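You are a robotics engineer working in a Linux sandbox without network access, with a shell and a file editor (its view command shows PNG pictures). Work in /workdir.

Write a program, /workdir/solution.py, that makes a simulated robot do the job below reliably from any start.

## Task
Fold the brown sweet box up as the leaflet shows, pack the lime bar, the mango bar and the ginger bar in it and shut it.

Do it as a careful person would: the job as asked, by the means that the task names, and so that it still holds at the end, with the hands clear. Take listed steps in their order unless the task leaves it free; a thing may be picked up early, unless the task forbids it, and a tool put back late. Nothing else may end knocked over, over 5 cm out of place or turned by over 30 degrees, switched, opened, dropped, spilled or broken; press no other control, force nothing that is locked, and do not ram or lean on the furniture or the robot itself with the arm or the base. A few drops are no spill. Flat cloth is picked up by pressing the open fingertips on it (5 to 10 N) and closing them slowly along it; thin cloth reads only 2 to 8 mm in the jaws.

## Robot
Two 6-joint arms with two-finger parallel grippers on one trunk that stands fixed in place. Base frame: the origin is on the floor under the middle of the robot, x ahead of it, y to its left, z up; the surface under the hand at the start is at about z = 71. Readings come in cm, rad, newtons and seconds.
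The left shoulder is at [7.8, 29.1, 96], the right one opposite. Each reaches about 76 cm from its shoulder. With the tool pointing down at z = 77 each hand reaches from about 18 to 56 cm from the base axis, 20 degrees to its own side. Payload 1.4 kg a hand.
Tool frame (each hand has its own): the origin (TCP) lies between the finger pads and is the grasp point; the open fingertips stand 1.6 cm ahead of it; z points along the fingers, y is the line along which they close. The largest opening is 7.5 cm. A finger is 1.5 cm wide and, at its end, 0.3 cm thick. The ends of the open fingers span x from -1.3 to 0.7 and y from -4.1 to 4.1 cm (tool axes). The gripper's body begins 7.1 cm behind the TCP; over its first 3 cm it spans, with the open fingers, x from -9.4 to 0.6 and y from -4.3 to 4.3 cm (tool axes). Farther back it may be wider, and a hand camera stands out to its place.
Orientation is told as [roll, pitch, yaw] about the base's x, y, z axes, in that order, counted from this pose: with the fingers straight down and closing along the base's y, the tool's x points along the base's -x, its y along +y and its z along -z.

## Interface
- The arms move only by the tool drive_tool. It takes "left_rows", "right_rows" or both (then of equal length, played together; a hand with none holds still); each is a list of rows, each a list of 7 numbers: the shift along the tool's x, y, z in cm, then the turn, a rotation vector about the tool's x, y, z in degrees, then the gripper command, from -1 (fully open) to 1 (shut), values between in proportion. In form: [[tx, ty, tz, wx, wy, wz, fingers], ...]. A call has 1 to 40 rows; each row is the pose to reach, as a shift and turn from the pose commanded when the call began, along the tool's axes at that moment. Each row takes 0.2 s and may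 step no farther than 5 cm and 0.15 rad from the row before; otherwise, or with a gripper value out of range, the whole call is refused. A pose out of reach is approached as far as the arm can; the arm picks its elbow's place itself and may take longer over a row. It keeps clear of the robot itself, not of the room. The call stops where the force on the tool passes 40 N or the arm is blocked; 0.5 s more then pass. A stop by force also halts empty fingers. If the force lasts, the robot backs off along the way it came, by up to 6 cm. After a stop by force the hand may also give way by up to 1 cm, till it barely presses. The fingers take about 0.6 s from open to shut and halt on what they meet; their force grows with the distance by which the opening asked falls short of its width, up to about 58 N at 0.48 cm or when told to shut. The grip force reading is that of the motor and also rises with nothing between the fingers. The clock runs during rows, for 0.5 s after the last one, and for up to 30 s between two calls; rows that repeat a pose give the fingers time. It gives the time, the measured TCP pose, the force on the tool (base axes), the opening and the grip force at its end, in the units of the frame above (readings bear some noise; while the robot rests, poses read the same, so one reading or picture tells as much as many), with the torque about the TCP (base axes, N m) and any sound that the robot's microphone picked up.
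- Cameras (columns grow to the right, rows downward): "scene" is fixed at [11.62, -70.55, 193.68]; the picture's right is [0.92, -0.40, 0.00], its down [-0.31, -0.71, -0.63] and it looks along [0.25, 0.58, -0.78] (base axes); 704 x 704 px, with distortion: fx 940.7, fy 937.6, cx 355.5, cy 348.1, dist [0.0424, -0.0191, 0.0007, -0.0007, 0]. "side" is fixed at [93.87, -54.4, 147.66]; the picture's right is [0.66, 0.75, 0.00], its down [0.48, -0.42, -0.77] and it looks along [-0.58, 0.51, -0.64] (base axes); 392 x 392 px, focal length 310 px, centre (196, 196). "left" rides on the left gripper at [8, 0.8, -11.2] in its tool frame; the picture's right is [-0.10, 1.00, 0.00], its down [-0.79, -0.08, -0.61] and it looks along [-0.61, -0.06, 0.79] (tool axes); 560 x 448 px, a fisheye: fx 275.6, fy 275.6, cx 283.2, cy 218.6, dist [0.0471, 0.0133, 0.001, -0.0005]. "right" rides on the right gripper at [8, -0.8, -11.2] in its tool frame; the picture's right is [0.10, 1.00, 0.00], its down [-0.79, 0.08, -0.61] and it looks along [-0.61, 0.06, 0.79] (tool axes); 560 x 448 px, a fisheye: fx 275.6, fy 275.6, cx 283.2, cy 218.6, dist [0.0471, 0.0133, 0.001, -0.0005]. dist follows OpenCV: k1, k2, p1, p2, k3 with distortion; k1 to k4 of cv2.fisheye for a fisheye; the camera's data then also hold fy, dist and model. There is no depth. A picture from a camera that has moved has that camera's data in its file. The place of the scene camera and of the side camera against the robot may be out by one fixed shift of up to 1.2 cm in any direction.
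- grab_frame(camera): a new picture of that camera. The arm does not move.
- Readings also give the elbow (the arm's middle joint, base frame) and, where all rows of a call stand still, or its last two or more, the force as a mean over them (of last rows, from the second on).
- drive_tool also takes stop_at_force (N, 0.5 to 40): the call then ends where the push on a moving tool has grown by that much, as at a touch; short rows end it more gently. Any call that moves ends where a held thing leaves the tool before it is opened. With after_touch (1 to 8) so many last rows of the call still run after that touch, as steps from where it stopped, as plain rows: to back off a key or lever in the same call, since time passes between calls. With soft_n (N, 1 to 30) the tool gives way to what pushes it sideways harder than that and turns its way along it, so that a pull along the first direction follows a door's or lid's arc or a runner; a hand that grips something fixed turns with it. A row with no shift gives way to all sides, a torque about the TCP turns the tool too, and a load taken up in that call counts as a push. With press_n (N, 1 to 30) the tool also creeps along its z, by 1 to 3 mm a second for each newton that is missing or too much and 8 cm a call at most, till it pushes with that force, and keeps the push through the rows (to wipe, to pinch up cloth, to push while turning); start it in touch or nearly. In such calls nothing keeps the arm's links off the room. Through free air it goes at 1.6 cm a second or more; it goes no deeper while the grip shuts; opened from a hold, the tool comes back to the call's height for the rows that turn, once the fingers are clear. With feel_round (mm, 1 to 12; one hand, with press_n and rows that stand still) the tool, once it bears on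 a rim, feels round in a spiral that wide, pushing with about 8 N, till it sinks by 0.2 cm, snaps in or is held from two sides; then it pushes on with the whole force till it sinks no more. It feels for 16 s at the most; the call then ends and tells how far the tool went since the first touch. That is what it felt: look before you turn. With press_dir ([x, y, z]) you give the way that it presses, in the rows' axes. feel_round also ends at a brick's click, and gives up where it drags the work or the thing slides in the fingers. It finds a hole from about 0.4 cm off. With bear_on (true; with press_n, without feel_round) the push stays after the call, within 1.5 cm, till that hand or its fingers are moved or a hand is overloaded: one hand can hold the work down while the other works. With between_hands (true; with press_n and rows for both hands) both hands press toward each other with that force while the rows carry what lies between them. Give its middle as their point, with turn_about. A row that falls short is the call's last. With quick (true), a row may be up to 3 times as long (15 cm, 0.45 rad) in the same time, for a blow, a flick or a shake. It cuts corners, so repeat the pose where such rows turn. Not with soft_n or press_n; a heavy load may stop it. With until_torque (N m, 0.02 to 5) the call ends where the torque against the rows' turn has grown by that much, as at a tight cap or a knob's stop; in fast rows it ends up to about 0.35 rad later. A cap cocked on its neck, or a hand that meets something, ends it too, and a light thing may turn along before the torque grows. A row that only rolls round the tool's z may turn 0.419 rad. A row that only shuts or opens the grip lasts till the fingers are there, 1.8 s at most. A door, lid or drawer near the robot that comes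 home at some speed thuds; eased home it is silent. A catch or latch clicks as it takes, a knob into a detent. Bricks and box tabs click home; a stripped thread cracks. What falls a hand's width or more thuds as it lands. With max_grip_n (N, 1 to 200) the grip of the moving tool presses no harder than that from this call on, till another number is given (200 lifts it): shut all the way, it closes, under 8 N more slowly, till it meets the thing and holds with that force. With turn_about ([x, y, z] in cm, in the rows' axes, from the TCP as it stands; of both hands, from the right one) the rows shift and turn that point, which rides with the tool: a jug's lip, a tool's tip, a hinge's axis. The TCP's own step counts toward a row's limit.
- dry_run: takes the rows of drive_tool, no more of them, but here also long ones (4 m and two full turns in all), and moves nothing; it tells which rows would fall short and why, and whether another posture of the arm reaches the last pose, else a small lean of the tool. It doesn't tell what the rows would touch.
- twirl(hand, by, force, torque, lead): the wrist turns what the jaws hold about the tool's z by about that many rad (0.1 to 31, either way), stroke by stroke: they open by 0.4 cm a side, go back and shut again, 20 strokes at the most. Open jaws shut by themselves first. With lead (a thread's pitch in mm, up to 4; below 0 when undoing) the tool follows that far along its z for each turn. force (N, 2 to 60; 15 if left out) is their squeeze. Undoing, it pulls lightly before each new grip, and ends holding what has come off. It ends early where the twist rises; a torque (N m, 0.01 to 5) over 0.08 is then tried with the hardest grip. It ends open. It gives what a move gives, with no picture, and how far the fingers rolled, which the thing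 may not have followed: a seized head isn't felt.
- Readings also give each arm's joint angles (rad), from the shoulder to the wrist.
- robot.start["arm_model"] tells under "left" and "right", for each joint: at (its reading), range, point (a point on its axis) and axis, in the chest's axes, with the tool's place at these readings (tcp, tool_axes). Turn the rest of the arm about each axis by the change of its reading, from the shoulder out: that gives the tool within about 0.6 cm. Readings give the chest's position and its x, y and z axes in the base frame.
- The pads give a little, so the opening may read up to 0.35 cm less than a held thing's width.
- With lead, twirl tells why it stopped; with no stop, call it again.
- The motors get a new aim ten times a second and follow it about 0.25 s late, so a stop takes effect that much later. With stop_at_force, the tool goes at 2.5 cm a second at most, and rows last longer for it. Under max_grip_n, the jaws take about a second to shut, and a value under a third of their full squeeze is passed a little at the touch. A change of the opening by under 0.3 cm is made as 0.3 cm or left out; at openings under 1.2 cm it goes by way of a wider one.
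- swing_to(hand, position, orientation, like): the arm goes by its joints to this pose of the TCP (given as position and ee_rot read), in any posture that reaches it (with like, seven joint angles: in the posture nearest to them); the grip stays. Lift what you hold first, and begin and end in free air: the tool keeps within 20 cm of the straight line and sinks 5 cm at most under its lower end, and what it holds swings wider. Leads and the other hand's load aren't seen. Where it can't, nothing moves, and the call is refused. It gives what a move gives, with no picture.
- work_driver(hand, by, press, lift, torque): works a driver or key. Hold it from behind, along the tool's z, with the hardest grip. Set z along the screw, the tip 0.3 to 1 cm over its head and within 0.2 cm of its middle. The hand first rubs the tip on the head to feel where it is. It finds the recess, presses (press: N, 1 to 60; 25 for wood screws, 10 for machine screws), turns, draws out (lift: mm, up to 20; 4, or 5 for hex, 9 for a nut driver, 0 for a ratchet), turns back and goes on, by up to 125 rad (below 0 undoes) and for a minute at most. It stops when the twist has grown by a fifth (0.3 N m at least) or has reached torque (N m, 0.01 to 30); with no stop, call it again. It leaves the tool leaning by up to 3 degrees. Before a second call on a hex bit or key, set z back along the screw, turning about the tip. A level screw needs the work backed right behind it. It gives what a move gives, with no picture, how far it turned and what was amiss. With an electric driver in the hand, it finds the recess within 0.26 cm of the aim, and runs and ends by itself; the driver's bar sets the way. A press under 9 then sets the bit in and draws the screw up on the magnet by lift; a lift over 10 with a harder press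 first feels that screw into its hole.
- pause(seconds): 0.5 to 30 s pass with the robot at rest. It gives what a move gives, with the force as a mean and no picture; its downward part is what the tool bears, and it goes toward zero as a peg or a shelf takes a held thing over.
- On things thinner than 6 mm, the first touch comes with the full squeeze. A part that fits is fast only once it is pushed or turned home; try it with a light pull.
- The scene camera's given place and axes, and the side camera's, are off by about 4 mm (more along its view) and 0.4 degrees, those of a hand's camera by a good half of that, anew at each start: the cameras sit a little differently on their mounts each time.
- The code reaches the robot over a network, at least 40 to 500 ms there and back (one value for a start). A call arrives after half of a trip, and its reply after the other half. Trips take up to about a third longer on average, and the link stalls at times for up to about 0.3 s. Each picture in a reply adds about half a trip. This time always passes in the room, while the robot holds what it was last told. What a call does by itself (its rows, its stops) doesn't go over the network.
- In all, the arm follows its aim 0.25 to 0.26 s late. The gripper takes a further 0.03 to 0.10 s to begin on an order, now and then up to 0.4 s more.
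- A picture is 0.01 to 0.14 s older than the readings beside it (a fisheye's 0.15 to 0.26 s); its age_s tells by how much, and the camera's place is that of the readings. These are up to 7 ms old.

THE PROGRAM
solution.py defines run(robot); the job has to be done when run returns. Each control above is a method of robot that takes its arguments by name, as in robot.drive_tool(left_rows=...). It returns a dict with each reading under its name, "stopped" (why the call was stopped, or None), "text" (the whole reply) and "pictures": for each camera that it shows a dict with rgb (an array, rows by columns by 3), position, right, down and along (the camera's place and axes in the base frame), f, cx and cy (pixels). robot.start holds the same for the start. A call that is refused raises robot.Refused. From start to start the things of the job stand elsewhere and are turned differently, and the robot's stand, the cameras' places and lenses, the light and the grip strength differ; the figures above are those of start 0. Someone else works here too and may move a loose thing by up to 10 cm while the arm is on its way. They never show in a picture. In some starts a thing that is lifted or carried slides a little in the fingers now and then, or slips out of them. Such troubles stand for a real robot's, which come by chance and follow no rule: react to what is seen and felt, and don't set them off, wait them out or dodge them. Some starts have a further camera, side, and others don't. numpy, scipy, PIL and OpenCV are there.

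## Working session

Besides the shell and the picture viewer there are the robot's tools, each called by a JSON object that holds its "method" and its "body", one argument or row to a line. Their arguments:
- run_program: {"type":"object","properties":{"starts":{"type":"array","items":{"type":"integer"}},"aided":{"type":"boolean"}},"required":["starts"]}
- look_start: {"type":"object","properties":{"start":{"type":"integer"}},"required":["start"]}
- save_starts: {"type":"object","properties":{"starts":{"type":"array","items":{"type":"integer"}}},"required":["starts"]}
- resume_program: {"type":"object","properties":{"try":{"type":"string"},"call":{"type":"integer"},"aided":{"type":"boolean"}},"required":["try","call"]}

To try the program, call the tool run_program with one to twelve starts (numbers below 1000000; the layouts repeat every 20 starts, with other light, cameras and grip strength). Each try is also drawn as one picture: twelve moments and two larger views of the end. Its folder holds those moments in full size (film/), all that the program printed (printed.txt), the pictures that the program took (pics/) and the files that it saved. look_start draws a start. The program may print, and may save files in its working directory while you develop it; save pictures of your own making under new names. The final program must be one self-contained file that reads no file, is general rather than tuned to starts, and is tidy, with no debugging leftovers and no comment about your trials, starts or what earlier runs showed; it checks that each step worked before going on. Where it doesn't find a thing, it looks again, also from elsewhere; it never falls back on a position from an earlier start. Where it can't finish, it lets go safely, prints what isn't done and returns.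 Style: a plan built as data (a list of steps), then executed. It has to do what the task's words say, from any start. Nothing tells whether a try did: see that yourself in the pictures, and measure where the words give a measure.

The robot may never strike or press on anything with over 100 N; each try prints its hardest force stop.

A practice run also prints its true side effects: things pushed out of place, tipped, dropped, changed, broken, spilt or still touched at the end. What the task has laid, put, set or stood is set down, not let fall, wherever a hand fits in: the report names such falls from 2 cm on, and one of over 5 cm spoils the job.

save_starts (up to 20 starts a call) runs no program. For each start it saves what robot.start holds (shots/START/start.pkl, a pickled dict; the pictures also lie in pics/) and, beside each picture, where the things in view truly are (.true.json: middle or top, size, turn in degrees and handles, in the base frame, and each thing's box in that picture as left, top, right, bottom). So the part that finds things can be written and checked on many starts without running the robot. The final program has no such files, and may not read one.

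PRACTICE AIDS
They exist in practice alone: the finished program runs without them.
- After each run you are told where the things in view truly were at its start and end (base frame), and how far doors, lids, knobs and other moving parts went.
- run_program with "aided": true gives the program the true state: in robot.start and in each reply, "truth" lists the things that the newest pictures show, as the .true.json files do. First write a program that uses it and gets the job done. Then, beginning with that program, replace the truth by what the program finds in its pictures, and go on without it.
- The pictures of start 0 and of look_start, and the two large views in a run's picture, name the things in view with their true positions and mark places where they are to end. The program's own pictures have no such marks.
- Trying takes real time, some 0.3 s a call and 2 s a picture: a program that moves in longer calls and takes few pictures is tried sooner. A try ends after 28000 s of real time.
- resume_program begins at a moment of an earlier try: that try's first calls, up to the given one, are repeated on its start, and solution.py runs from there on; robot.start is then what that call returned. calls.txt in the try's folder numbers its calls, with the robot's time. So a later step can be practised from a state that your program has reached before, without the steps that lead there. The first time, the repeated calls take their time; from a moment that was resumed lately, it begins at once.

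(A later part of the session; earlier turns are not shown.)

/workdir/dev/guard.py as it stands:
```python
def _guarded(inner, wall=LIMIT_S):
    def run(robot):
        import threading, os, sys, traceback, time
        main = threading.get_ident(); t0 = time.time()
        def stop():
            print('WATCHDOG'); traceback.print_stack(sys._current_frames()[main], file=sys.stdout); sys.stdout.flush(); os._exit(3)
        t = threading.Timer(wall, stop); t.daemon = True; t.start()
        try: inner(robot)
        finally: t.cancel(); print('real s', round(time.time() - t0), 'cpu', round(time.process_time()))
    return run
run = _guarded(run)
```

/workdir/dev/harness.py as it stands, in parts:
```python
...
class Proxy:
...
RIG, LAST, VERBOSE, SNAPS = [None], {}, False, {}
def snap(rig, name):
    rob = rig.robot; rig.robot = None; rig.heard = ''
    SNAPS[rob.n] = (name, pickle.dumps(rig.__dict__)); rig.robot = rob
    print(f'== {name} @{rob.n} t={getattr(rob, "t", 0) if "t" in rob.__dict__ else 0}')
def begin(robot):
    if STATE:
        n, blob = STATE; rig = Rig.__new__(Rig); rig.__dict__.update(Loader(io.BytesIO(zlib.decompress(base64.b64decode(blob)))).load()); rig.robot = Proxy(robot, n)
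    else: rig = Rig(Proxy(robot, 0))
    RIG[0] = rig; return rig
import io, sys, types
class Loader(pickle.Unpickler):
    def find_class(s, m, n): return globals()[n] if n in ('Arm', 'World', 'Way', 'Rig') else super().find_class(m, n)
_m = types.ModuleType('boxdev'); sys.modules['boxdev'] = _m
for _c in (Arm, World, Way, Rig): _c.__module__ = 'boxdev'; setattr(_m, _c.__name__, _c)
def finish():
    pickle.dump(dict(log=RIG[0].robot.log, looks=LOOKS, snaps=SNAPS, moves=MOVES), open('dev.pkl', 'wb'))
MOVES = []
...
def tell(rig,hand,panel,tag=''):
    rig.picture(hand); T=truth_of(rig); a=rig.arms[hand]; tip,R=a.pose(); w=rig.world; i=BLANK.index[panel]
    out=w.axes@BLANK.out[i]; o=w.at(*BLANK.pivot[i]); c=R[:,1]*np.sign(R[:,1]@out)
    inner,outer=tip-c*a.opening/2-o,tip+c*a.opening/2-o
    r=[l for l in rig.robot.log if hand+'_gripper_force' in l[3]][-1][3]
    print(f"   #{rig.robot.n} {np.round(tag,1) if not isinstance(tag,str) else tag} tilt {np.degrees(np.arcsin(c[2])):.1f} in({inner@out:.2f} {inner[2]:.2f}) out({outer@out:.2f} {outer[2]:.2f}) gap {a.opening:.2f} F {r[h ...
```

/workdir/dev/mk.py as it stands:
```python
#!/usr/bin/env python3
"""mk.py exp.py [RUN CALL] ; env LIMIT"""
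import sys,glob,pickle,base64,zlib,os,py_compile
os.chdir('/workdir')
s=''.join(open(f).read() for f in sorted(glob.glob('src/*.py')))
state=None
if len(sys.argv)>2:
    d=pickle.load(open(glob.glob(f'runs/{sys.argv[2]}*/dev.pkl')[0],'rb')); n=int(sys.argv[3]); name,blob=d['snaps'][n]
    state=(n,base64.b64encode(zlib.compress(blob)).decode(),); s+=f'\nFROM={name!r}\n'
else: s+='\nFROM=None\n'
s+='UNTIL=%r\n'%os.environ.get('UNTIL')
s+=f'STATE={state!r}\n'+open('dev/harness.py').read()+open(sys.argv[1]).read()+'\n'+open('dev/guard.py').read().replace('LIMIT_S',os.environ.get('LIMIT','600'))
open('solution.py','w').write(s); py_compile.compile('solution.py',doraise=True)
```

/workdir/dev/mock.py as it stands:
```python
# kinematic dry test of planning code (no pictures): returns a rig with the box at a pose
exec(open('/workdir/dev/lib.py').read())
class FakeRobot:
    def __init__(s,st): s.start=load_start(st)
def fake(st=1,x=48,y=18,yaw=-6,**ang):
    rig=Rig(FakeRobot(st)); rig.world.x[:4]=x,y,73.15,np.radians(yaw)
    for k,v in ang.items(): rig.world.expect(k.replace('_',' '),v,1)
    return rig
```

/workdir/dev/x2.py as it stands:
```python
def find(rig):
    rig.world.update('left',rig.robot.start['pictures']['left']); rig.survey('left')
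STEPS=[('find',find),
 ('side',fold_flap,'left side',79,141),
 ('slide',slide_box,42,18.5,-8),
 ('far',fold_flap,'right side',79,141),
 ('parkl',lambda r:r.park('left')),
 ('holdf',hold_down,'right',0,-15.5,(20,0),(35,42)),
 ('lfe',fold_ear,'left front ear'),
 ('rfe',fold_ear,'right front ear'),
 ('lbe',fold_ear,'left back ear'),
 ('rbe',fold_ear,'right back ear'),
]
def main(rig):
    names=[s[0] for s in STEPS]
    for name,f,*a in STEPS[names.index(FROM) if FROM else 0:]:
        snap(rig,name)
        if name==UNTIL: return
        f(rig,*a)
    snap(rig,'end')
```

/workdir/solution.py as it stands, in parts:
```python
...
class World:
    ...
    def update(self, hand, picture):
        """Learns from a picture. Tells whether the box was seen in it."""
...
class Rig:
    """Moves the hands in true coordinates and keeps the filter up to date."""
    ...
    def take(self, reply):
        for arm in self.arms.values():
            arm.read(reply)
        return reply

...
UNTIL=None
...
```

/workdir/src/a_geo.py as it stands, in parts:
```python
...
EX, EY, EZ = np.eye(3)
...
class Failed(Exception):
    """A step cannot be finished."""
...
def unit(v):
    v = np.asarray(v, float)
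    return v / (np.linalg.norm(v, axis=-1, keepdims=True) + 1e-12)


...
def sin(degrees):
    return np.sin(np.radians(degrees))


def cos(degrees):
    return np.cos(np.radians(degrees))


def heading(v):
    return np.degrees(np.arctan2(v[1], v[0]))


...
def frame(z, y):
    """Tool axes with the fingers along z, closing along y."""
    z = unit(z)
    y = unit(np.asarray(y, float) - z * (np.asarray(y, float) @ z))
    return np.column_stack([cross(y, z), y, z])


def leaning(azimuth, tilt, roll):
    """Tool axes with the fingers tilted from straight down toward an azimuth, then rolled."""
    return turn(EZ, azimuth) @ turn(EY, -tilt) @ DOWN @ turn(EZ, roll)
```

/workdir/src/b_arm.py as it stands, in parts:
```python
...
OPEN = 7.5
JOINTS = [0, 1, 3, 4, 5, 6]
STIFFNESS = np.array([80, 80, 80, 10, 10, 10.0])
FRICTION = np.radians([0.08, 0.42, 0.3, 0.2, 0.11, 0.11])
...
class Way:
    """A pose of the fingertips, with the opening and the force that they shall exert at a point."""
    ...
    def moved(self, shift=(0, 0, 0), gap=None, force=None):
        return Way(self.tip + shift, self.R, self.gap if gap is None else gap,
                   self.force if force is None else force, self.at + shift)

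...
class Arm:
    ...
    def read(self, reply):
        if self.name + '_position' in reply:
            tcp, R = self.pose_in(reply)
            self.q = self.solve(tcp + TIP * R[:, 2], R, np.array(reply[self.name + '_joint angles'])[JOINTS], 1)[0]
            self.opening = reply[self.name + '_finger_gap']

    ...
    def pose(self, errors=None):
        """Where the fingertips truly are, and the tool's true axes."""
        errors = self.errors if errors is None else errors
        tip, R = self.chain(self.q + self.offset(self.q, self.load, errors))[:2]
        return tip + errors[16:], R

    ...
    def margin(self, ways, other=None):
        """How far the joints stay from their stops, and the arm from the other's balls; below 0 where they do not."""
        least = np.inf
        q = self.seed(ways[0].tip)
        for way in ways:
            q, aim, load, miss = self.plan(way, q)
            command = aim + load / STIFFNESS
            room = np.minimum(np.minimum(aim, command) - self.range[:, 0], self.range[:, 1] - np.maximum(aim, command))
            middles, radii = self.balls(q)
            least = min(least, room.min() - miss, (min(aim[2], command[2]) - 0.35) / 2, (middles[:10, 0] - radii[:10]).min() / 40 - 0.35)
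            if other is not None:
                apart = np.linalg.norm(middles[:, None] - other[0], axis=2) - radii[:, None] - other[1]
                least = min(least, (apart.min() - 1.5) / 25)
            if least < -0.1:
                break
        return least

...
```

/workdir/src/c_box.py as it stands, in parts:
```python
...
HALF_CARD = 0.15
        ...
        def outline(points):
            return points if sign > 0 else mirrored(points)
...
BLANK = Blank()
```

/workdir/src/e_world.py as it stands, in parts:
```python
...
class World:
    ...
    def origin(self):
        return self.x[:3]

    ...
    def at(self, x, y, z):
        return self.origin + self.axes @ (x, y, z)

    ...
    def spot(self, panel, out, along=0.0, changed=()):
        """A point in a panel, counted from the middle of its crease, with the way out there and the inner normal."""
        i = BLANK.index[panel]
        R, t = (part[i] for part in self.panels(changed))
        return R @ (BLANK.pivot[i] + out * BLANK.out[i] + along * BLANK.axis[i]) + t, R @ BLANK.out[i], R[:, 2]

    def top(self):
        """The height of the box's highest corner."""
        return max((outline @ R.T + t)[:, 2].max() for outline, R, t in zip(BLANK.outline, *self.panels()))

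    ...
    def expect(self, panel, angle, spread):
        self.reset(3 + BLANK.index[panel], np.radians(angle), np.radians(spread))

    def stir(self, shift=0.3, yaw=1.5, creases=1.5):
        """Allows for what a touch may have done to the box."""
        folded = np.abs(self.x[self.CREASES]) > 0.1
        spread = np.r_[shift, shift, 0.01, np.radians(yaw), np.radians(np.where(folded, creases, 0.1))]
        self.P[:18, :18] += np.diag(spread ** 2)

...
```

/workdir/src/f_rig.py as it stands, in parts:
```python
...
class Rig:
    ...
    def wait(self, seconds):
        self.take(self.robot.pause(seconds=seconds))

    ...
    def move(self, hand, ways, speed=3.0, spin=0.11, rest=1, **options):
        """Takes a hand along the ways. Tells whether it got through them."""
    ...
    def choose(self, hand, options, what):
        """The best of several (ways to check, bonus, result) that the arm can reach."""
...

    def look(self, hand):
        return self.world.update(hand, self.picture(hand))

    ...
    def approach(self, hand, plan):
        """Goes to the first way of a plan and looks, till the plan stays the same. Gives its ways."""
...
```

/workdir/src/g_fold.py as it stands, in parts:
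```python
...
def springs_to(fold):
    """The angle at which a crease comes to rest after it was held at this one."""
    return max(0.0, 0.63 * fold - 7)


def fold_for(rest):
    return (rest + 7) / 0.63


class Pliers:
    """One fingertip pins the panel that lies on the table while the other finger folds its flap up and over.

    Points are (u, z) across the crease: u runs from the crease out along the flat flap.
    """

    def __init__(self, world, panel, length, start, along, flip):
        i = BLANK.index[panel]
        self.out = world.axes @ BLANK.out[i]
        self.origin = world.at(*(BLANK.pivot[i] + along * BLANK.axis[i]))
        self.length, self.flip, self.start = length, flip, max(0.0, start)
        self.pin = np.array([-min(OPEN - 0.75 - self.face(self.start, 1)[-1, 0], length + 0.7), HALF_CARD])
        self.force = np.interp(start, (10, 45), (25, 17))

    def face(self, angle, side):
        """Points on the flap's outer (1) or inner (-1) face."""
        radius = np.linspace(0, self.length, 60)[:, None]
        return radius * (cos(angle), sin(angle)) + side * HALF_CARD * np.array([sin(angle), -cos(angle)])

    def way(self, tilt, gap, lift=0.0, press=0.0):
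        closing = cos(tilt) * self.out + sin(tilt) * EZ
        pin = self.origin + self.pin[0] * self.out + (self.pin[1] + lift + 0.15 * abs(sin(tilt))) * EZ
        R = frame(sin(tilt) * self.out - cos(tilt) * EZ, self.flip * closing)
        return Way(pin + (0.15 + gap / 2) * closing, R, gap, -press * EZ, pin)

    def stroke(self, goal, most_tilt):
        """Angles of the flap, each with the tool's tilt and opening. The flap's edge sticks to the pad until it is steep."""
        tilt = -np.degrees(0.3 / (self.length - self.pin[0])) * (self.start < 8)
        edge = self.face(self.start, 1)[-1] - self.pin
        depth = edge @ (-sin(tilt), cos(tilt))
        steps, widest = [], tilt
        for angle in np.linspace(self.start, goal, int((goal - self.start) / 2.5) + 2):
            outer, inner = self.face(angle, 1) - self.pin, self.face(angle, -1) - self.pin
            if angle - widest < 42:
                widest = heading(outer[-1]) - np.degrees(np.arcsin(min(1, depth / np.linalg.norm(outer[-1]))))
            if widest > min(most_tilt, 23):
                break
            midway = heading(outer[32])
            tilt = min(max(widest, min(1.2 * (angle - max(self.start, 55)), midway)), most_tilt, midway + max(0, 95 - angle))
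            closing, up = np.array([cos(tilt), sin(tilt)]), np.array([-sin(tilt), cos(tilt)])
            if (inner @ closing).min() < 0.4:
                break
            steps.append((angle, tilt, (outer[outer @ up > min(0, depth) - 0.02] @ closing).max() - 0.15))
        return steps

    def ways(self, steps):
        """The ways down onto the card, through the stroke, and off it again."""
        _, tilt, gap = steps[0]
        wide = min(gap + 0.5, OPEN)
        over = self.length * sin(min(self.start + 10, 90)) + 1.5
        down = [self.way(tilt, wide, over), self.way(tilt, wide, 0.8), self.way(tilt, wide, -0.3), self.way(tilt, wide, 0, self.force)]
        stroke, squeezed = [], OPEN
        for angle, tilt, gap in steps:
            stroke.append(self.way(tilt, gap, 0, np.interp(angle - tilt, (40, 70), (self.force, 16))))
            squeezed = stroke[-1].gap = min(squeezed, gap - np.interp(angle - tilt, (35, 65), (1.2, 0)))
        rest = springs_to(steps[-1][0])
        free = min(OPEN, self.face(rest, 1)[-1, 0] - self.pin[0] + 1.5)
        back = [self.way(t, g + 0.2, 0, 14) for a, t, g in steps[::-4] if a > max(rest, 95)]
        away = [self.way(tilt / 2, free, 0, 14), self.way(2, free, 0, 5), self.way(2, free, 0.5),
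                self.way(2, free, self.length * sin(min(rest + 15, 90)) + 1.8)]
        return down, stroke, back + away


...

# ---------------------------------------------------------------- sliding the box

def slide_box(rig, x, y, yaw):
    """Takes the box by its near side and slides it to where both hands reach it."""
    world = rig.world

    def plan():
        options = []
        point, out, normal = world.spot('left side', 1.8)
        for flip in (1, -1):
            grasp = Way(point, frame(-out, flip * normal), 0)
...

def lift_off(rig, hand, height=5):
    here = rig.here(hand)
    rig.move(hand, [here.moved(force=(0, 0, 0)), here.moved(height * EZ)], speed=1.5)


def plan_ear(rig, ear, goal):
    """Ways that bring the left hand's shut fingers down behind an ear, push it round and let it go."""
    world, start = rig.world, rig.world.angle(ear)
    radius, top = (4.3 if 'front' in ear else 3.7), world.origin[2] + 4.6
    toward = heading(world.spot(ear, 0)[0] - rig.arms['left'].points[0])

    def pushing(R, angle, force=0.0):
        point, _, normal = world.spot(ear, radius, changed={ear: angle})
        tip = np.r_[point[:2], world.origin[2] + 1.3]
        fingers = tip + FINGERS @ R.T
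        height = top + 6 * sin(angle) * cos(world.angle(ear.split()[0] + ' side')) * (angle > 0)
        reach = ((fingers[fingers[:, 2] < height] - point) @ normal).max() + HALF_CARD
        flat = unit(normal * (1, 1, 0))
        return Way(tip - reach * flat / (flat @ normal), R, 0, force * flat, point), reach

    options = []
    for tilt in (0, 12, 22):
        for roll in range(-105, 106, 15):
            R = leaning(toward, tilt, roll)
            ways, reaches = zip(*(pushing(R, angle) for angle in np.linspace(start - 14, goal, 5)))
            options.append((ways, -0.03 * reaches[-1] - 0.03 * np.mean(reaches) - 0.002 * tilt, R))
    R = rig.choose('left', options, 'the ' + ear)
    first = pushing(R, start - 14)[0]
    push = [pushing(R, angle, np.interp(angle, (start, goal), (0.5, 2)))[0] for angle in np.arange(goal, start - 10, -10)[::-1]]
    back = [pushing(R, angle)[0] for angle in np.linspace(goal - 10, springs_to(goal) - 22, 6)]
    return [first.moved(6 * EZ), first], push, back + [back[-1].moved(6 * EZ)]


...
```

View /workdir/start0/pics/000_scene.png

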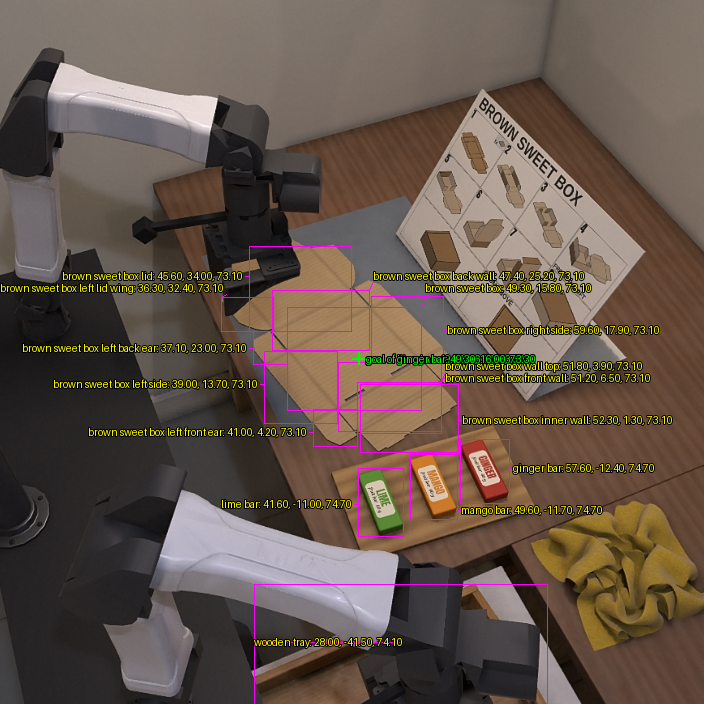

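```bash
cd /workdir
python3 - <<'E'
import re
s=open('src/b_arm.py').read()
s=s.replace("least = min(least, room.min() - miss, (min(aim[2], command[2]) - 0.35) / 2, (middles[:10, 0] - radii[:10]).min() / 40 - 0.35)",
"least = min(least, room.min() - miss, WRIST_STOP - q[3], (min(aim[2], command[2]) - 0.35) / 2,\n                        (middles[:10, 0] - radii[:10]).min() / 40 - 0.35)")
s=s.replace("STIFFNESS = ","WRIST_STOP = 1.44\nSTIFFNESS = ",1)
open('src/b_arm.py','w').write(s)

s=open('src/f_rig.py').read()
s=s.replace('''    def look(self, hand):''','''    def lift_off(self, hand, height=5.0):
        """Takes the push off a hand where it has got to, so that it drags nothing along, and raises it."""
        here = Way(*self.arms[hand].pose(), self.arms[hand].gap)
        self.move(hand, [here.moved(0.3 * EZ)], speed=1.5, rest=0)
        self.move(hand, [here.moved(height * EZ)], speed=2.0)

    def look(self, hand):''')
open('src/f_rig.py','w').write(s)

s=open('src/g_fold.py').read()
a=s.index('class Pliers:'); b=s.index('# ---------------------------------------------------------------- sliding the box')
s=s[:a]+'''class Pliers:
    """One fingertip pins the panel that lies on the table while the other finger folds its flap up and over.

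    Points are (u, z) across the crease: u runs from the crease out along the flat flap.
    """

    STEEP = 28
    LEVEL = -2.2

    def __init__(self, world, panel, length, start, along, flip):
        i = BLANK.index[panel]
        self.out = world.axes @ BLANK.out[i]
        self.origin = world.at(*(BLANK.pivot[i] + along * BLANK.axis[i]))
        self.length, self.flip, self.start = length, flip, max(0.0, start)
        self.pin = np.array([-min(OPEN - 0.75 - self.face(self.start, 1)[-1, 0], length + 0.7), HALF_CARD])

    def face(self, angle, side):
        """Points on the flap's outer (1) or inner (-1) face."""
        radius = np.linspace(0, self.length, 60)[:, None]
        return radius * (cos(angle), sin(angle)) + side * HALF_CARD * np.array([sin(angle), -cos(angle)])

    def way(self, tilt, gap, lift=0.0, press=0.0, squeeze=0.0):
        closing = cos(tilt) * self.out + sin(tilt) * EZ
        pin = self.origin + self.pin[0] * self.out + (self.pin[1] + lift + 0.15 * abs(sin(tilt))) * EZ
        R = frame(sin(tilt) * self.out - cos(tilt) * EZ, self.flip * closing)
        return Way(pin + (0.15 + gap / 2) * closing, R, max(0.0, gap - squeeze), -press * EZ, pin)

    def width(self, angle, tilt):
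        """The opening at which the outer finger meets the flap."""
        outer = self.face(angle, 1) - self.pin
        return (outer[outer @ (-sin(tilt), cos(tilt)) > -0.1] @ (cos(tilt), sin(tilt))).max(initial=0) - 0.15

    def down(self):
        wide = min(self.face(self.start, 1)[-1, 0] - self.pin[0] + 0.5, OPEN)
        over = self.length * sin(min(self.start + 10, 90)) + 1.5
        press = np.interp(self.start, (10, 45), (25, 18))
        return [self.way(self.LEVEL, wide, *rest) for rest in ((over, 0), (0.8, 0), (-0.3, 0), (0, press))]

    def roll(self, most_tilt):
        """A low flap: its edge sticks to the pad and rises as the tool rolls about the pin."""
        ways, first = [], self.face(self.start, 1)[-1] - self.pin
        above = heading(first) - self.LEVEL
        for tilt in np.arange(self.LEVEL, most_tilt + 0.1, 2.0):
            slope = tilt + above * (self.start > 3) + self.LEVEL * (self.start <= 3) * 0 + 2.2 * (self.start <= 3)
            angle = slope + np.degrees(np.arcsin(-self.pin[0] / self.length * sin(slope)))
            edge = self.face(angle, 1)[-1] - self.pin
            press = np.interp(tilt, (15, 35), (np.interp(self.start, (10, 45), (25, 18)), 18))
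            ways.append(self.way(tilt, edge @ (cos(tilt), sin(tilt)) - 0.15, 0, press, np.interp(tilt, (10, 35), (1.2, 2.0))))
        return self.start + most_tilt, ways

    def close(self, goal, most_tilt):
        """A steep flap: the closing pad drives it up, and the rolling tool takes it over the top."""
        ways, reached, gap = [], self.start, OPEN
        for angle in np.linspace(self.start, goal, int((goal - self.start) / 3) + 2):
            midway = heading(self.face(angle, 1)[32] - self.pin)
            tilt = max(self.LEVEL, min(1.2 * (angle - max(self.start, 60)), midway, most_tilt, midway + max(0, 95 - angle)))
            if ((self.face(angle, -1) - self.pin) @ (cos(tilt), sin(tilt))).min() < 0.4:
                break
            press, squeeze = (np.interp(angle - tilt, (35, 70), ends) for ends in ((20, 15), (2.0, 0)))
            ways.append(self.way(tilt, self.width(angle, tilt), 0, press, squeeze))
            reached, gap = angle, min(gap, ways[-1].gap)
            ways[-1].gap = gap
        return reached, ways

    def release(self, arm, rest):
        """Ways that let the flap spring back while the pin stays where it has got to."""
        tip, R = arm.pose()
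        closing = self.flip * R[:, 1]
        tilt, gap = np.degrees(np.arcsin(closing[2])), arm.opening
        pin = tip - (0.15 + gap / 2) * closing
        self.origin = np.r_[(pin - self.pin[0] * self.out)[:2], self.origin[2]]
        free = min(OPEN, gap + self.length * (cos(rest) + 0.4) + 1)
        if rest < 45:
            return [self.way(tilt, OPEN, 0, 14)]
        return [self.way(tilt, gap + 0.6, 0, 14), self.way(tilt / 2, free, 0, 14), self.way(0, free, 0, 10)]


def plan_pliers(rig, panel, length, start, goal, places):
    """The most effective stroke that the left arm can reach."""
    options = []
    tilts = (20,) if start < 3 else (48, 42, 37, 33, 29, 25, 20) if start < Pliers.STEEP else (37, 33, 29, 25, 20)
    for most_tilt in tilts:
        for along in places:
            for flip in (1, -1):
                pliers = Pliers(rig.world, panel, length, start, along, flip)
                checks = [pliers.way(-2, 7, 0, 25), pliers.way(most_tilt, 3, 0, 16)]
                options.append((checks, 0.012 * most_tilt - 0.01 * abs(along), (pliers, most_tilt)))
    pliers, most_tilt = rig.choose('left', options, 'the ' + panel)
    if start < Pliers.STEEP:
        return (pliers, *pliers.roll(min(most_tilt, goal - start)))
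    return (pliers, *pliers.close(goal, most_tilt))


def fold_flap(rig, panel, rest, most, places=(0, -2.5, 2.5)):
    """Folds a flap, stroke by stroke and by `most` at the most, till it stays at the angle `rest`."""
    world, goal = rig.world, fold_for(rest + 2)
    i = BLANK.index[panel]
    flaps = ['wall top', 'inner wall'] if panel == 'wall top' else [panel]
    length = np.quantile((BLANK.outline[BLANK.index[flaps[-1]]] - BLANK.pivot[i]) @ BLANK.out[i], 1 if len(flaps) == 1 else 0.5)

    def angle():
        return heading(np.array([world.axes @ BLANK.out[i], EZ]) @ world.spot(flaps[-1], 1)[1])

    def plan():
        return plan_pliers(rig, panel, length, angle(), min(goal, most), places)

    for _ in range(10):
        rig.approach('left', lambda: plan()[0].down())
        if angle() >= rest - 2:
            return
        pliers, reached, stroke = plan()
        down = pliers.down()
        print(f'     stroke {angle():.0f} -> {reached:.0f} tilt {np.degrees(np.arcsin(pliers.flip * stroke[-1].R[2, 1])):.0f}')  # DEV
        rig.move('left', down[:2], max_grip_n=13 if angle() < Pliers.STEEP else 25)
        if rig.move('left', down[2:], speed=0.8) and rig.move('left', stroke[:1], rest=5) and rig.move('left', stroke[1:], spin=0.055):
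            tell(rig, 'left', panel)  # DEV
            rig.wait(4)
            rig.move('left', pliers.release(rig.arms['left'], springs_to(reached)), speed=1.5, max_grip_n=25)
        else:
            rig.move('left', [rig.here('left').moved(gap=OPEN)])
        rig.lift_off('left', length * sin(min(springs_to(reached) + 20, 90)) + 1.8)
        goal += 4 * (reached > goal - 1)
        world.stir()
        for flap in flaps:
            world.expect(flap, springs_to(reached) / len(flaps), 20 / len(flaps))
    raise Failed(f'the {panel} does not stay folded')


'''+s[b:]
s=s.replace('''def slide_box(''','''def drag_blank(rig, x, y):
    """Presses the shut fingers on the base and drags the blank to where the hands reach it well."""
    world = rig.world

    def plan():
        point, shift = world.at(-2, 0, HALF_CARD), np.r_[(x, y) - world.origin[:2], 0]
        way = Way(point, leaning(heading(point - rig.arms['left'].points[0]), 0, 0), 0)
        push = 6 * unit(shift) - 11 * EZ
        return [way.moved(8 * EZ), way.moved(EZ), way.moved(-0.3 * EZ), way.moved(force=-11 * EZ),
                way.moved(force=push), way.moved(shift, force=push)]

    for _ in range(5):
        ways = rig.approach('left', plan)
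        if np.hypot(x - world.origin[0], y - world.origin[1]) < 1.2:
            return
        rig.move('left', ways[1:2], max_grip_n=10)
        rig.move('left', ways[2:4], speed=0.8)
        before = rig.arms['left'].pose()[0]
        rig.move('left', ways[4:], speed=0.7)
        world.x[:2] += (rig.arms['left'].pose()[0] - before)[:2]
        rig.lift_off('left')
        world.stir(1.2, 3)
    raise Failed('the blank does not come along')


def slide_box(''')
a=s.index('def lift_off(rig'); b=s.index('def plan_ear')
s=s[:a]+s[b:]
s=s.replace("slope = tilt + above * (self.start > 3) + self.LEVEL * (self.start <= 3) * 0 + 2.2 * (self.start <= 3)","slope = tilt + above")
open('src/g_fold.py','w').write(s)

s=open('dev/x2.py').read()
s=s.replace(" ('side',"," ('drag',drag_blank,42.5,18.5),\n ('side',")
open('dev/x2.py','w').write(s)
E
cat > /tmp/t.py <<'E'
exec(open('/workdir/dev/mock.py').read())
for yaw in (-30,-8,12,31):
  rig=fake(1,42.5,18.5,yaw)
  for st in (0,10,22,32,60,75):
    t=time.time(); p,r,w=plan_pliers(rig,'left side',4.73,st,140,(0,-2.5,2.5))
    print(yaw,st,round(r),len(w),'tilt',round(np.degrees(np.arcsin(p.flip*w[-1].R[2,1]))),'pin',p.pin[0].round(2),'gaps',np.round([x.gap for x in w[::3]],1),round(time.time()-t,2))
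E
python3 /tmp/t.py
```

```text
-30 0 20 12 tilt 20 pin -2.02 gaps [5.4 5.4 5.3 5.1] 0.01
-30 10 43 18 tilt 32 pin -2.07 gaps [5.4 5.4 5.3 5.  4.7 4.3] 0.13
-30 22 55 18 tilt 32 pin -2.31 gaps [5.4 5.3 5.2 4.9 4.5 4.1] 0.15
-30 32 140 38 tilt 33 pin -2.66 gaps [4.5 4.5 4.5 4.4 4.4 4.3 4.1 3.9 3.8 3.1 2.4 2.  1.8] 0.05
-30 60 140 28 tilt 29 pin -4.26 gaps [6.  5.9 5.7 5.5 5.3 4.8 4.1 3.5 3.2 2.8] 0.07
-30 75 140 23 tilt 25 pin -5.38 gaps [6.6 6.6 6.5 5.9 5.2 4.6 4.2 3.9] 0.08
-8 0 20 12 tilt 20 pin -2.02 gaps [5.4 5.4 5.3 5.1] 0.01
-8 10 43 18 tilt 32 pin -2.07 gaps [5.4 5.4 5.3 5.  4.7 4.3] 0.14
-8 22 55 18 tilt 32 pin -2.31 gaps [5.4 5.3 5.2 4.9 4.5 4.1] 0.16
-8 32 140 38 tilt 33 pin -2.66 gaps [4.5 4.5 4.5 4.4 4.4 4.3 4.1 3.9 3.8 3.1 2.4 2.  1.8] 0.05
-8 60 140 28 tilt 29 pin -4.26 gaps [6.  5.9 5.7 5.5 5.3 4.8 4.1 3.5 3.2 2.8] 0.07
-8 75 140 23 tilt 25 pin -5.38 gaps [6.6 6.6 6.5 5.9 5.2 4.6 4.2 3.9] 0.08
12 0 20 12 tilt 20 pin -2.02 gaps [5.4 5.4 5.3 5.1] 0.01
12 10 43 18 tilt 32 pin -2.07 gaps [5.4 5.4 5.3 5.  4.7 4.3] 0.12
12 22 55 18 tilt 32 pin -2.31 gaps [5.4 5.3 5.2 4.9 4.5 4.1] 0.11
12 32 140 38 tilt 33 pin -2.66 gaps [4.5 4.5 4.5 4.4 4.4 4.3 4.1 3.9 3.8 3.1 2.4 2.  1.8] 0.05
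12 60 140 28 tilt 29 pin -4.26 gaps [6.  5.9 5.7 5.5 5.3 4.8 4.1 3.5 3.2 2.8] 0.07
12 75 140 23 tilt 25 pin -5.38 gaps [6.6 6.6 6.5 5.9 5.2 4.6 4.2 3.9] 0.08
31 0 20 12 tilt 20 pin -2.02 gaps [5.4 5.4 5.3 5.1] 0.02
31 10 47 20 tilt 36 pin -2.07 gaps [5.4 5.4 5.3 5.  4.7 4.3 3.9] 0.12
31 22 59 20 tilt 36 pin -2.31 gaps [5.4 5.3 5.2 4.9 4.5 4.1 3.6] 0.12
31 32 140 38 tilt 37 pin -2.66 gaps [4.5 4.5 4.5 4.4 4.4 4.3 4.1 3.8 3.7 3.3 2.6 2.  1.7] 0.03
31 60 140 28 tilt 34 pin -4.26 gaps [6.  5.9 5.7 5.5 5.3 5.  4.3 3.6 3.1 2.8] 0.06
31 75 140 23 tilt 25 pin -5.38 gaps [6.6 6.6 6.5 5.9 5.2 4.6 4.2 3.9] 0.08
```

```bash
cd /workdir; python3 - <<'E'
s=open('src/g_fold.py').read()
s=s.replace("np.interp(tilt, (10, 35), (1.2, 2.0))","np.interp(tilt, (10, 35), (1.2, 2.3))")
open('src/g_fold.py','w').write(s)
s=open('dev/harness.py').read()
a=s.index('def snap('); b=s.index('import io, sys, types')
s=s[:a]+'''def snap(rig, name):
    r = rig.take(rig.robot.pause(seconds=0.5)); rob = rig.robot; rig.robot = None; rig.heard = ''
    SNAPS[rob.n] = (name, pickle.dumps(rig.__dict__), [r['time_s'], *r['left_position'], *r['right_position']]); rig.robot = rob
    print(f'== {name} @{rob.n} t={r["time_s"]}')
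    finish()
FROM = None
def begin(robot):
    global FROM
    r = robot.start
    if r.get('time_s', 0) > 0.1:
        key = np.array([r['time_s'], *r['left_position'], *r['right_position']])
        n, FROM, k, blob = min(STATES, key=lambda s: np.abs(key - s[2]).sum()); print('resumed', FROM, n, 'mismatch', np.abs(key - k).max().round(2))
        rig = Rig.__new__(Rig); rig.__dict__.update(Loader(io.BytesIO(zlib.decompress(base64.b64decode(blob)))).load()); rig.robot = Proxy(robot, n)
    else: rig = Rig(Proxy(robot, 0))
    RIG[0] = rig; return rig
'''+s[b:]
open('dev/harness.py','w').write(s)
open('dev/mk.py','w').write('''#!/usr/bin/env python3
"""mk.py exp.py [RUNprefix:stepname ...] ; env LIMIT UNTIL"""
import sys,glob,pickle,base64,zlib,os,py_compile
os.chdir('/workdir')
s=''.join(open(f).read() for f in sorted(glob.glob('src/*.py')))
states=[]
for a in sys.argv[2:]:
    run,step=a.split(':')
    for f in sorted(glob.glob(f'runs/{run}*/dev.pkl')):
        for n,(name,blob,key) in pickle.load(open(f,'rb'))['snaps'].items():
            if name==step: states.append((n,name,key,base64.b64encode(zlib.compress(blob)).decode())); print(f.split('/')[1],n,name)
s+='UNTIL=%r\\n'%os.environ.get('UNTIL')
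s+=f'STATES={states!r}\\n'+open('dev/harness.py').read()+open(sys.argv[1]).read()+'\\n'+open('dev/guard.py').read().replace('LIMIT_S',os.environ.get('LIMIT','600'))
open('solution.py','w').write(s); py_compile.compile('solution.py',doraise=True)
''')
E
UNTIL=parkl LIMIT=900 dev/mk.py dev/x2.py
```

```text
(no output)
```

{"method": "run_program", "body": {
  "starts": [3,16],
  "aided": true
}}

```text
start 3: the program ran to its end; ended at 438 s after 208 calls; force stops 3, the hardest at 40 N; side effects: none; picture: runs/033_start3/film.png
truly, at the start (base frame, cm): brown sweet box middle [45.2, 17.2, 73.1], turned -30.0 degrees; lime bar middle [44.4, -10.8, 74.7], turned -101.0 degrees; brown sweet box inside top [45.3, 17.3, 73.3], turned -30.0 degrees; mango bar middle [52.3, -12.3, 74.7], turned -101.0 degrees; ginger bar middle [60.1, -13.8, 74.7], turned -101.0 degrees; brown sweet box left side middle [36.0, 22.4, 73.1], turned to -0.0 degrees (shut 90.0, open 0.0); brown sweet box left front ear middle [31.2, 13.9, 73.1], turned to -0.0 degrees (shut 90.0, open 0.0); brown sweet box left back ear middle [40.7, 30.6, 73.1], turned to 0.0 degrees (shut 90.0, open 0.0); brown sweet box front wall middle [40.5, 8.9, 73.1], turned to -0.0 degrees (shut 90.0, open 0.0); brown sweet box wall top middle [39.2, 6.6, 73.1], turned to -0.0 degrees (shut 90.0, open 0.0); brown sweet box inner wall middle [37.8, 4.3, 73.1], turned to 0.0 degrees (shut 90.0, open 0.0); brown sweet box back wall middle [49.9, 25.5, 73.1], turned to -0.0 degrees (shut 90.0, open 0.0); wooden tray middle [28.0, -41.5, 74.1], turned 0.0 degrees; brown sweet box left lid wing middle [46.2, 38.2, 73.1], turned to 0.0 degrees (shut 90.0, open 0.0); brown sweet box right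 side middle [54.3, 12.0, 73.1], turned to -0.0 degrees (shut 90.0, open 0.0); brown sweet box right front ear middle [49.5, 3.5, 73.1], turned to -0.0 degrees (shut 90.0, open 0.0)
truly, at the end (base frame, cm): brown sweet box middle [32.6, 21.8, 73.1], turned -10.0 degrees; lime bar middle [44.4, -10.8, 74.7], turned -101.0 degrees; brown sweet box inside top [32.6, 22.0, 73.3], turned -10.0 degrees; mango bar middle [52.3, -12.3, 74.7], turned -101.0 degrees; ginger bar middle [60.1, -13.8, 74.7], turned -101.0 degrees; brown sweet box right side middle [41.4, 20.3, 75.4], turned to 71.5 degrees (shut 90.0, open 0.0); brown sweet box right back ear middle [42.9, 29.7, 75.4], turned to -0.3 degrees (shut 90.0, open 0.0); brown sweet box right front ear middle [39.8, 10.7, 75.4], turned to -0.3 degrees (shut 90.0, open 0.0); brown sweet box back wall middle [34.1, 31.2, 73.2], turned to 0.0 degrees (shut 90.0, open 0.0); brown sweet box front wall middle [31.0, 12.4, 73.2], turned to 0.0 degrees (shut 90.0, open 0.0); brown sweet box wall top middle [30.6, 9.8, 73.2], turned to -0.0 degrees (shut 90.0, open 0.0); brown sweet box left side middle [24.0, 23.2, 75.5], turned to 77.1 degrees (shut 90.0, open 0.0); brown sweet box inner wall middle [30.1, 7.1, 73.2], turned to -0.0 degrees (shut 90.0, open 0.0); brown sweet box right lid wing middle [45.0, 38.8, 73.2], turned to 1.4 degrees (shut 90.0, open 0.0); brown sweet box left back ear middle [25.5, 32.6, 75.4], turned to -1.1 degrees (shut 90.0, open 0.0); brown sweet box left front ear middle [22.4, 13.6, 75.4], turned to -1.0 degrees (shut 90.0, open 0.0)
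truly, parts that move: brown sweet box left side turns from 90 (shut) to 0 (open) degrees: -0 at the start, -0 to 135.1 on the way, 77.1 at the end; brown sweet box left front ear turns from 90 (shut) to 0 (open) degrees: -0 at the start, -1.7 to -0 on the way, -1 at the end; brown sweet box left back ear turns from 90 (shut) to 0 (open) degrees: 0 at the start, -1.7 to 0 on the way, -1.1 at the end; brown sweet box front wall turns from 90 (shut) to 0 (open) degrees: -0 at the start, -0 to 0.7 on the way, 0 at the end; brown sweet box wall top turns from 90 (shut) to 0 (open) degrees: -0 at the start, -0 to -0 on the way, -0 at the end; brown sweet box inner wall turns from 90 (shut) to 0 (open) degrees: 0 at the start, 0 to 0 on the way, -0 at the end; brown sweet box back wall turns from 90 (shut) to 0 (open) degrees: -0 at the start, -0.2 to 1.8 on the way, 0 at the end; brown sweet box left lid wing turns from 90 (shut) to 0 (open) degrees: 0 at the start, 0 to 0 on the way, 0 at the end
real s 559 cpu 26

start 16: the program ran to its end; ended at 257 s after 124 calls; force stops 0; side effects: none; picture: runs/033_start16/film.png
truly, at the start (base frame, cm): brown sweet box middle [46.3, 16.4, 73.1], turned 31.0 degrees; lime bar middle [45.4, -12.5, 74.7], turned -88.0 degrees; brown sweet box inside top [46.2, 16.6, 73.3], turned 31.0 degrees; mango bar middle [53.4, -12.3, 74.7], turned -88.0 degrees; ginger bar middle [61.4, -12.0, 74.7], turned -88.0 degrees; brown sweet box left back ear middle [32.4, 19.2, 73.1], turned to 0.0 degrees (shut 90.0, open 0.0); brown sweet box left side middle [37.2, 11.1, 73.1], turned to 0.0 degrees (shut 90.0, open 0.0); brown sweet box back wall middle [41.4, 24.6, 73.1], turned to -0.0 degrees (shut 90.0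, open 0.0); brown sweet box left lid wing middle [28.6, 27.8, 73.1], turned to 0.0 degrees (shut 90.0, open 0.0); wooden tray middle [28.0, -41.5, 74.1], turned 0.0 degrees; brown sweet box left front ear middle [42.2, 2.7, 73.1], turned to -0.0 degrees (shut 90.0, open 0.0); brown sweet box lid middle [36.9, 32.4, 73.1], turned to -0.0 degrees (shut 90.0, open 0.0); brown sweet box front wall middle [51.1, 8.2, 73.1], turned to -0.0 degrees (shut 90.0, open 0.0); brown sweet box wall top middle [52.5, 5.9, 73.1], turned to -0.0 degrees (shut 90.0, open 0.0); brown sweet box right back ear middle [50.5, 29.9, 73.1], turned to 0.0 degrees (shut 90.0, open 0.0); brown sweet box right side middle [55.3, 21.8, 73.1], turned to -0.0 degrees (shut 90.0, open 0.0)
truly, at the end (base frame, cm): brown sweet box middle [41.2, 18.7, 73.2], turned 29.0 degrees; lime bar middle [45.4, -12.5, 74.7], turned -88.0 degrees; brown sweet box inside top [41.1, 18.8, 73.3], turned 29.0 degrees; mango bar middle [53.4, -12.3, 74.7], turned -88.0 degrees; ginger bar middle [61.4, -12.0, 74.7], turned -88.0 degrees; brown sweet box left side middle [33.5, 14.3, 75.4], turned to 73.3 degrees (shut 90.0, open 0.0); brown sweet box left back ear middle [28.9, 22.6, 75.4], turned to 0.0 degrees (shut 90.0, open 0.0); brown sweet box back wall middle [36.6, 27.0, 73.2], turned to 0.0 degrees (shut 90.0, open 0.0); brown sweet box left front ear middle [38.3, 5.9, 75.4], turned to -0.0 degrees (shut 90.0, open 0.0); brown sweet box front wall middle [45.9, 10.4, 73.2], turned to 0.0 degrees (shut 90.0, open 0.0); brown sweet box wall top middle [47.2, 8.0, 73.2], turned to -0.0 degrees (shut 90.0, open 0.0); brown sweet box left lid wing middle [23.8, 30.5, 73.2], turned to -0.0 degrees (shut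 90.0, open 0.0); brown sweet box lid middle [32.2, 34.8, 73.2], turned to -0.0 degrees (shut 90.0, open 0.0); brown sweet box right side middle [50.4, 23.8, 73.2], turned to 0.1 degrees (shut 90.0, open 0.0); brown sweet box inner wall middle [48.5, 5.7, 73.2], turned to -0.0 degrees (shut 90.0, open 0.0); brown sweet box right back ear middle [45.7, 32.1, 73.2], turned to 0.1 degrees (shut 90.0, open 0.0)
truly, parts that move: brown sweet box left back ear turns from 90 (shut) to 0 (open) degrees: 0 at the start, 0 to 0.1 on the way, 0 at the end; brown sweet box left side turns from 90 (shut) to 0 (open) degrees: 0 at the start, 0 to 123.9 on the way, 73.3 at the end; brown sweet box back wall turns from 90 (shut) to 0 (open) degrees: -0 at the start, -0 to -0 on the way, 0 at the end; brown sweet box left lid wing turns from 90 (shut) to 0 (open) degrees: 0 at the start, 0 to 0 on the way, -0 at the end; brown sweet box left front ear turns from 90 (shut) to 0 (open) degrees: -0 at the start, -0 to -0 on the way, -0 at the end; brown sweet box lid turns from 90 (shut) to 0 (open) degrees: -0 at the start, -0 to -0 on the way, -0 at the end; brown sweet box front wall turns from 90 (shut) to 0 (open) degrees: -0 at the start, -0 to 0.1 on the way, 0 at the end; brown sweet box wall top turns from 90 (shut) to 0 (open) degrees: -0 at the start, -0 to -0 on the way, -0 at the end
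real s 332 cpu 10
```

```bash
cd /workdir; cut -c1-150 runs/033_start3/out.txt; echo; cut -c1-150 runs/033_start16/out.txt
```

```text
== find @1 t=1.1
  #1 l WIDE 0.89/151 box 45.2 17.1 -30 err(-0.0 -0.1 -0.6 -0 t0)
  #3 l 0.92/186 box 45.0 17.3 -29 err(-0.2 0.1 -0.5 1 t0)
== drag @4 t=5.0
  #6 l 0.94/190 box 44.9 17.3 -30 err(-0.3 0.1 -0.4 -0 t0)
  #13 l 0.94/192 box 42.1 18.6 -32 err(-0.1 0.1 -0.4 -1 t0)
== side @14 t=20.1
  #16 l 0.84/90 box 42.1 18.7 -32 err(-0.1 0.2 -0.4 -1 t0)
     stroke -0 -> 20 tilt 20
   #21  tilt 19.1 in(-1.60 0.48) out(2.91 2.04) gap 4.77 F 0.0 flap 3.3
  #27 l 0.77/92 box 42.0 18.7 -32 err(-0.2 0.2 -0.4 -1 t0)
     stroke 3 -> 23 tilt 20
   #32  tilt 20.2 in(-1.65 0.44) out(4.23 2.61) gap 6.27 F 10.5 flap 33.0
  #38 l 0.74/92 box 42.0 18.8 -32 err(-0.1 0.2 -0.4 -1 t0) ls 14/14
     stroke 14 -> 47 tilt 32
   #43  tilt 33.3 in(-0.81 0.63) out(2.78 2.99) gap 4.29 F 1.0 flap 47.4
  #49 l 0.79/92 box 43.0 18.5 -32 err(-0.2 0.3 -0.4 -1 t0) ls 26/26
     stroke 26 -> 59 tilt 32
   #54  tilt 33.4 in(-0.88 0.65) out(2.28 2.73) gap 3.78 F 13.6 flap 65.0
  #60 l 0.80/94 box 44.0 18.1 -31 err(-0.2 0.2 -0.4 -0 t0) ls 34/34
     stroke 34 -> 140 tilt 29
   #65  tilt 31.9 in(-1.57 0.54) out(0.09 1.57) gap 1.95 F 0.1 flap 116.0
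  #71 l 0.94/99 box 43.9 18.1 -32 err(-0.2 0.0 -0.4 -1 t0) ls 65/67
     stroke 65 -> 141 tilt 25
   #76  tilt 26.4 in(-3.91 0.47) out(-1.07 1.88) gap 3.17 F 1.6 flap 134.3
  #82 l 0.92/90 box 43.8 18.2 -32 err(-0.2 0.0 -0.4 -1 t0) ls 76/79
     stroke 76 -> 141 tilt 24
   #87  tilt 25.5 in(-4.76 0.51) out(-1.38 2.12) gap 3.74 F 1.5 flap 135.1
  #93 l 0.91/93 box 43.8 18.3 -32 err(-0.1 0.1 -0.4 -1 t0)
== slide @94 t=189.7
  #96 l 0.92/91 box 43.8 18.3 -31 err(-0.1 0.1 -0.4 -0 t0)
  #103 l 0.92/93 box 42.1 18.5 -8 err(0.0 0.0 -0.5 0 t0)
== far @104 t=207.0
  #106 l 0.66/98 box 41.8 18.6 -7 err(-0.3 0.1 -0.5 1 t0)
     stroke -1 -> 20 tilt 20
   #111  tilt 18.4 in(-1.83 0.21) out(2.82 1.75) gap 4.90 F 0.0 flap 7.0
  #117 l 0.71/96 box 41.9 18.7 -7 err(-0.4 0.2 -0.5 1 t0) rs 7/7
     stroke 7 -> 55 tilt 48
   #121 stopped in row 26 (left hand): the arm was blocked (hand on something outside); the commanded pose is now the measured one
  #127 l 0.65/97 box 40.8 19.0 -8 err(-0.3 0.1 -0.5 0 t0) rs 17/16
     stroke 17 -> 65 tilt 48
   #131 stopped in row 14 (left hand): the force on the tool passed its limit at 40 N (the readings are from after the stop); the commanded pose is no
  #136 l 0.69/102 box 39.9 19.4 -8 err(-0.4 0.2 -0.4 0 t0)
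     stroke 16 -> 64 tilt 48
   #140 stopped in row 26 (left hand): the arm was blocked (hand on something outside); the commanded pose is now the measured one
  #146 l 0.66/99 box 38.7 19.7 -8 err(-0.4 0.2 -0.5 1 t0) rs 30/30
     stroke 30 -> 140 tilt 37
   #150 stopped in row 25 (left hand): the held thing left the tool; the commanded pose is now the measured one
  #155 l 0.74/107 box 37.6 20.2 -8 err(-0.4 0.3 -0.4 0 t0) rs 35/34
  #157 l 0.65/104 box 37.5 20.2 -8 err(-0.5 0.3 -0.4 0 t0)
     stroke 35 -> 141 tilt 37
   #162  tilt 38.9 in(-2.35 0.95) out(-0.31 2.59) gap 2.62 F 20.4 flap 83.2
   #164 stopped in row 3 (left hand): the force on the tool passed its limit at 40 N (the readings are from after the stop); the commanded pose is now
  #168 l WIDE 0.75/107 box 35.0 20.8 -8 err(-0.4 0.2 -0.4 1 t0) rs 47/48
     stroke 47 -> 141 tilt 37
   #172 stopped in row 33 (left hand): the arm was blocked (hand on something outside); the commanded pose is now the measured one
  #178 l 0.80/113 box 33.5 21.4 -9 err(-0.3 0.1 -0.5 0 t0) rs 16/15
  #180 l 0.64/94 box 33.4 21.4 -9 err(-0.4 0.1 -0.5 0 t0)
     stroke 16 -> 64 tilt 48
   #184 stopped in row 10 (left hand): the force on the tool passed its limit at 40 N (the readings are from after the stop); the commanded pose is no
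  #189 l 0.69/102 box 33.0 21.7 -9 err(-0.6 0.3 -0.5 -0 t0) rs 24/24
     stroke 24 -> 72 tilt 48
   #193 stopped in row 26 (left hand): the arm was blocked (hand on something outside); the commanded pose is now the measured one
  #199 l 0.68/107 box 31.9 22.0 -9 err(-0.3 0.2 -0.5 1 t0) rs 38/38
     stroke 38 -> 141 tilt 37
   #204  tilt 38.2 in(-2.31 0.41) out(-0.95 1.48) gap 1.73 F 0.0 flap 127.1
Traceback (most recent call last):
  File "solution.py", line 1210, in run
    try: main(rig)
         ~~~~^^^^^
  File "solution.py", line 1241, in main
    f(rig,*a)
    ~^^^^^^^^
  File "solution.py", line 995, in fold_flap
    raise Failed(f'the {panel} does not stay folded')
<run_path>.Failed: the right side does not stay folded

== find @1 t=1.1
  #1 l WIDE 0.93/199 box 47.9 15.8 28 err(1.6 -0.6 0.2 -3 t0)
  #3 l 0.94/177 box 47.8 16.2 30 err(1.5 -0.2 0.4 -1 t0)
== drag @4 t=4.7
  #6 l 0.94/135 box 47.8 16.2 30 err(1.5 -0.2 0.2 -1 t0)
  #13 l 0.93/122 box 41.8 18.4 28 err(1.5 -0.2 0.1 -0 t0)
== side @14 t=20.4
  #16 l 0.78/97 box 41.7 18.4 28 err(1.4 -0.2 0.1 -0 t0)
     stroke -0 -> 20 tilt 20
   #21  tilt 19.3 in(-1.43 -0.11) out(3.10 1.47) gap 4.80 F 0.1 flap 6.7
  #27 l 0.78/105 box 41.5 18.1 28 err(1.3 -0.4 0.2 -0 t0) ls 5/7
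     stroke 5 -> 42 tilt 36
   #32  tilt 36.6 in(-0.63 -0.12) out(2.36 2.11) gap 3.73 F 0.0 flap 13.1
  #38 l 0.84/102 box 42.0 18.3 28 err(1.4 -0.4 0.2 -0 t0) ls 13/13
     stroke 13 -> 50 tilt 36
   #43  tilt 37.3 in(-0.62 -0.11) out(2.80 2.49) gap 4.30 F 14.9 flap 48.6
  #49 l 0.85/108 box 42.4 18.6 28 err(1.3 -0.3 0.2 -1 t0) ls 25/24
     stroke 25 -> 62 tilt 36
   #54  tilt 37.7 in(-0.75 -0.07) out(2.34 2.32) gap 3.90 F 12.4 flap 65.4
  #60 l 0.88/124 box 43.0 18.7 29 err(1.4 -0.4 0.2 -0 t0) ls 35/36
     stroke 35 -> 140 tilt 37
   #65  tilt 39.2 in(-1.53 -0.18) out(-0.17 0.92) gap 1.75 F 0.0 flap 118.4
  #71 l 0.81/141 box 43.0 18.8 29 err(1.5 -0.2 0.2 -0 t0) ls 67/69
     stroke 67 -> 141 tilt 29
   #76  tilt 30.8 in(-3.81 -0.25) out(-1.04 1.41) gap 3.23 F 0.1 flap 120.9
  #82 l 0.82/138 box 43.0 18.8 29 err(1.5 -0.1 0.2 0 t0)
     stroke 69 -> 141 tilt 28
   #87  tilt 29.7 in(-3.95 -0.21) out(-1.11 1.41) gap 3.27 F 0.6 flap 122.4
  #93 l 0.82/143 box 42.9 18.7 29 err(1.5 -0.2 0.2 0 t0)
     stroke 70 -> 141 tilt 27
   #98  tilt 28.4 in(-4.20 -0.23) out(-1.12 1.43) gap 3.50 F 0.7 flap 123.8
  #104 l 0.79/143 box 42.8 18.6 29 err(1.5 -0.2 0.2 -0 t0)
     stroke 71 -> 141 tilt 27
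   #109  tilt 28.6 in(-4.17 -0.20) out(-1.17 1.44) gap 3.42 F 0.3 flap 123.9
  #115 l 0.81/140 box 42.7 18.5 29 err(1.4 -0.2 0.2 -0 t0)
     stroke 71 -> 141 tilt 26
   #120  tilt 28.2 in(-4.09 -0.22) out(-1.12 1.38) gap 3.38 F 0.9 flap 122.5
Traceback (most recent call last):
  File "solution.py", line 1210, in run
    try: main(rig)
         ~~~~^^^^^
  File "solution.py", line 1241, in main
    f(rig,*a)
    ~^^^^^^^^
  File "solution.py", line 995, in fold_flap
    raise Failed(f'the {panel} does not stay folded')
<run_path>.Failed: the left side does not stay folded
```

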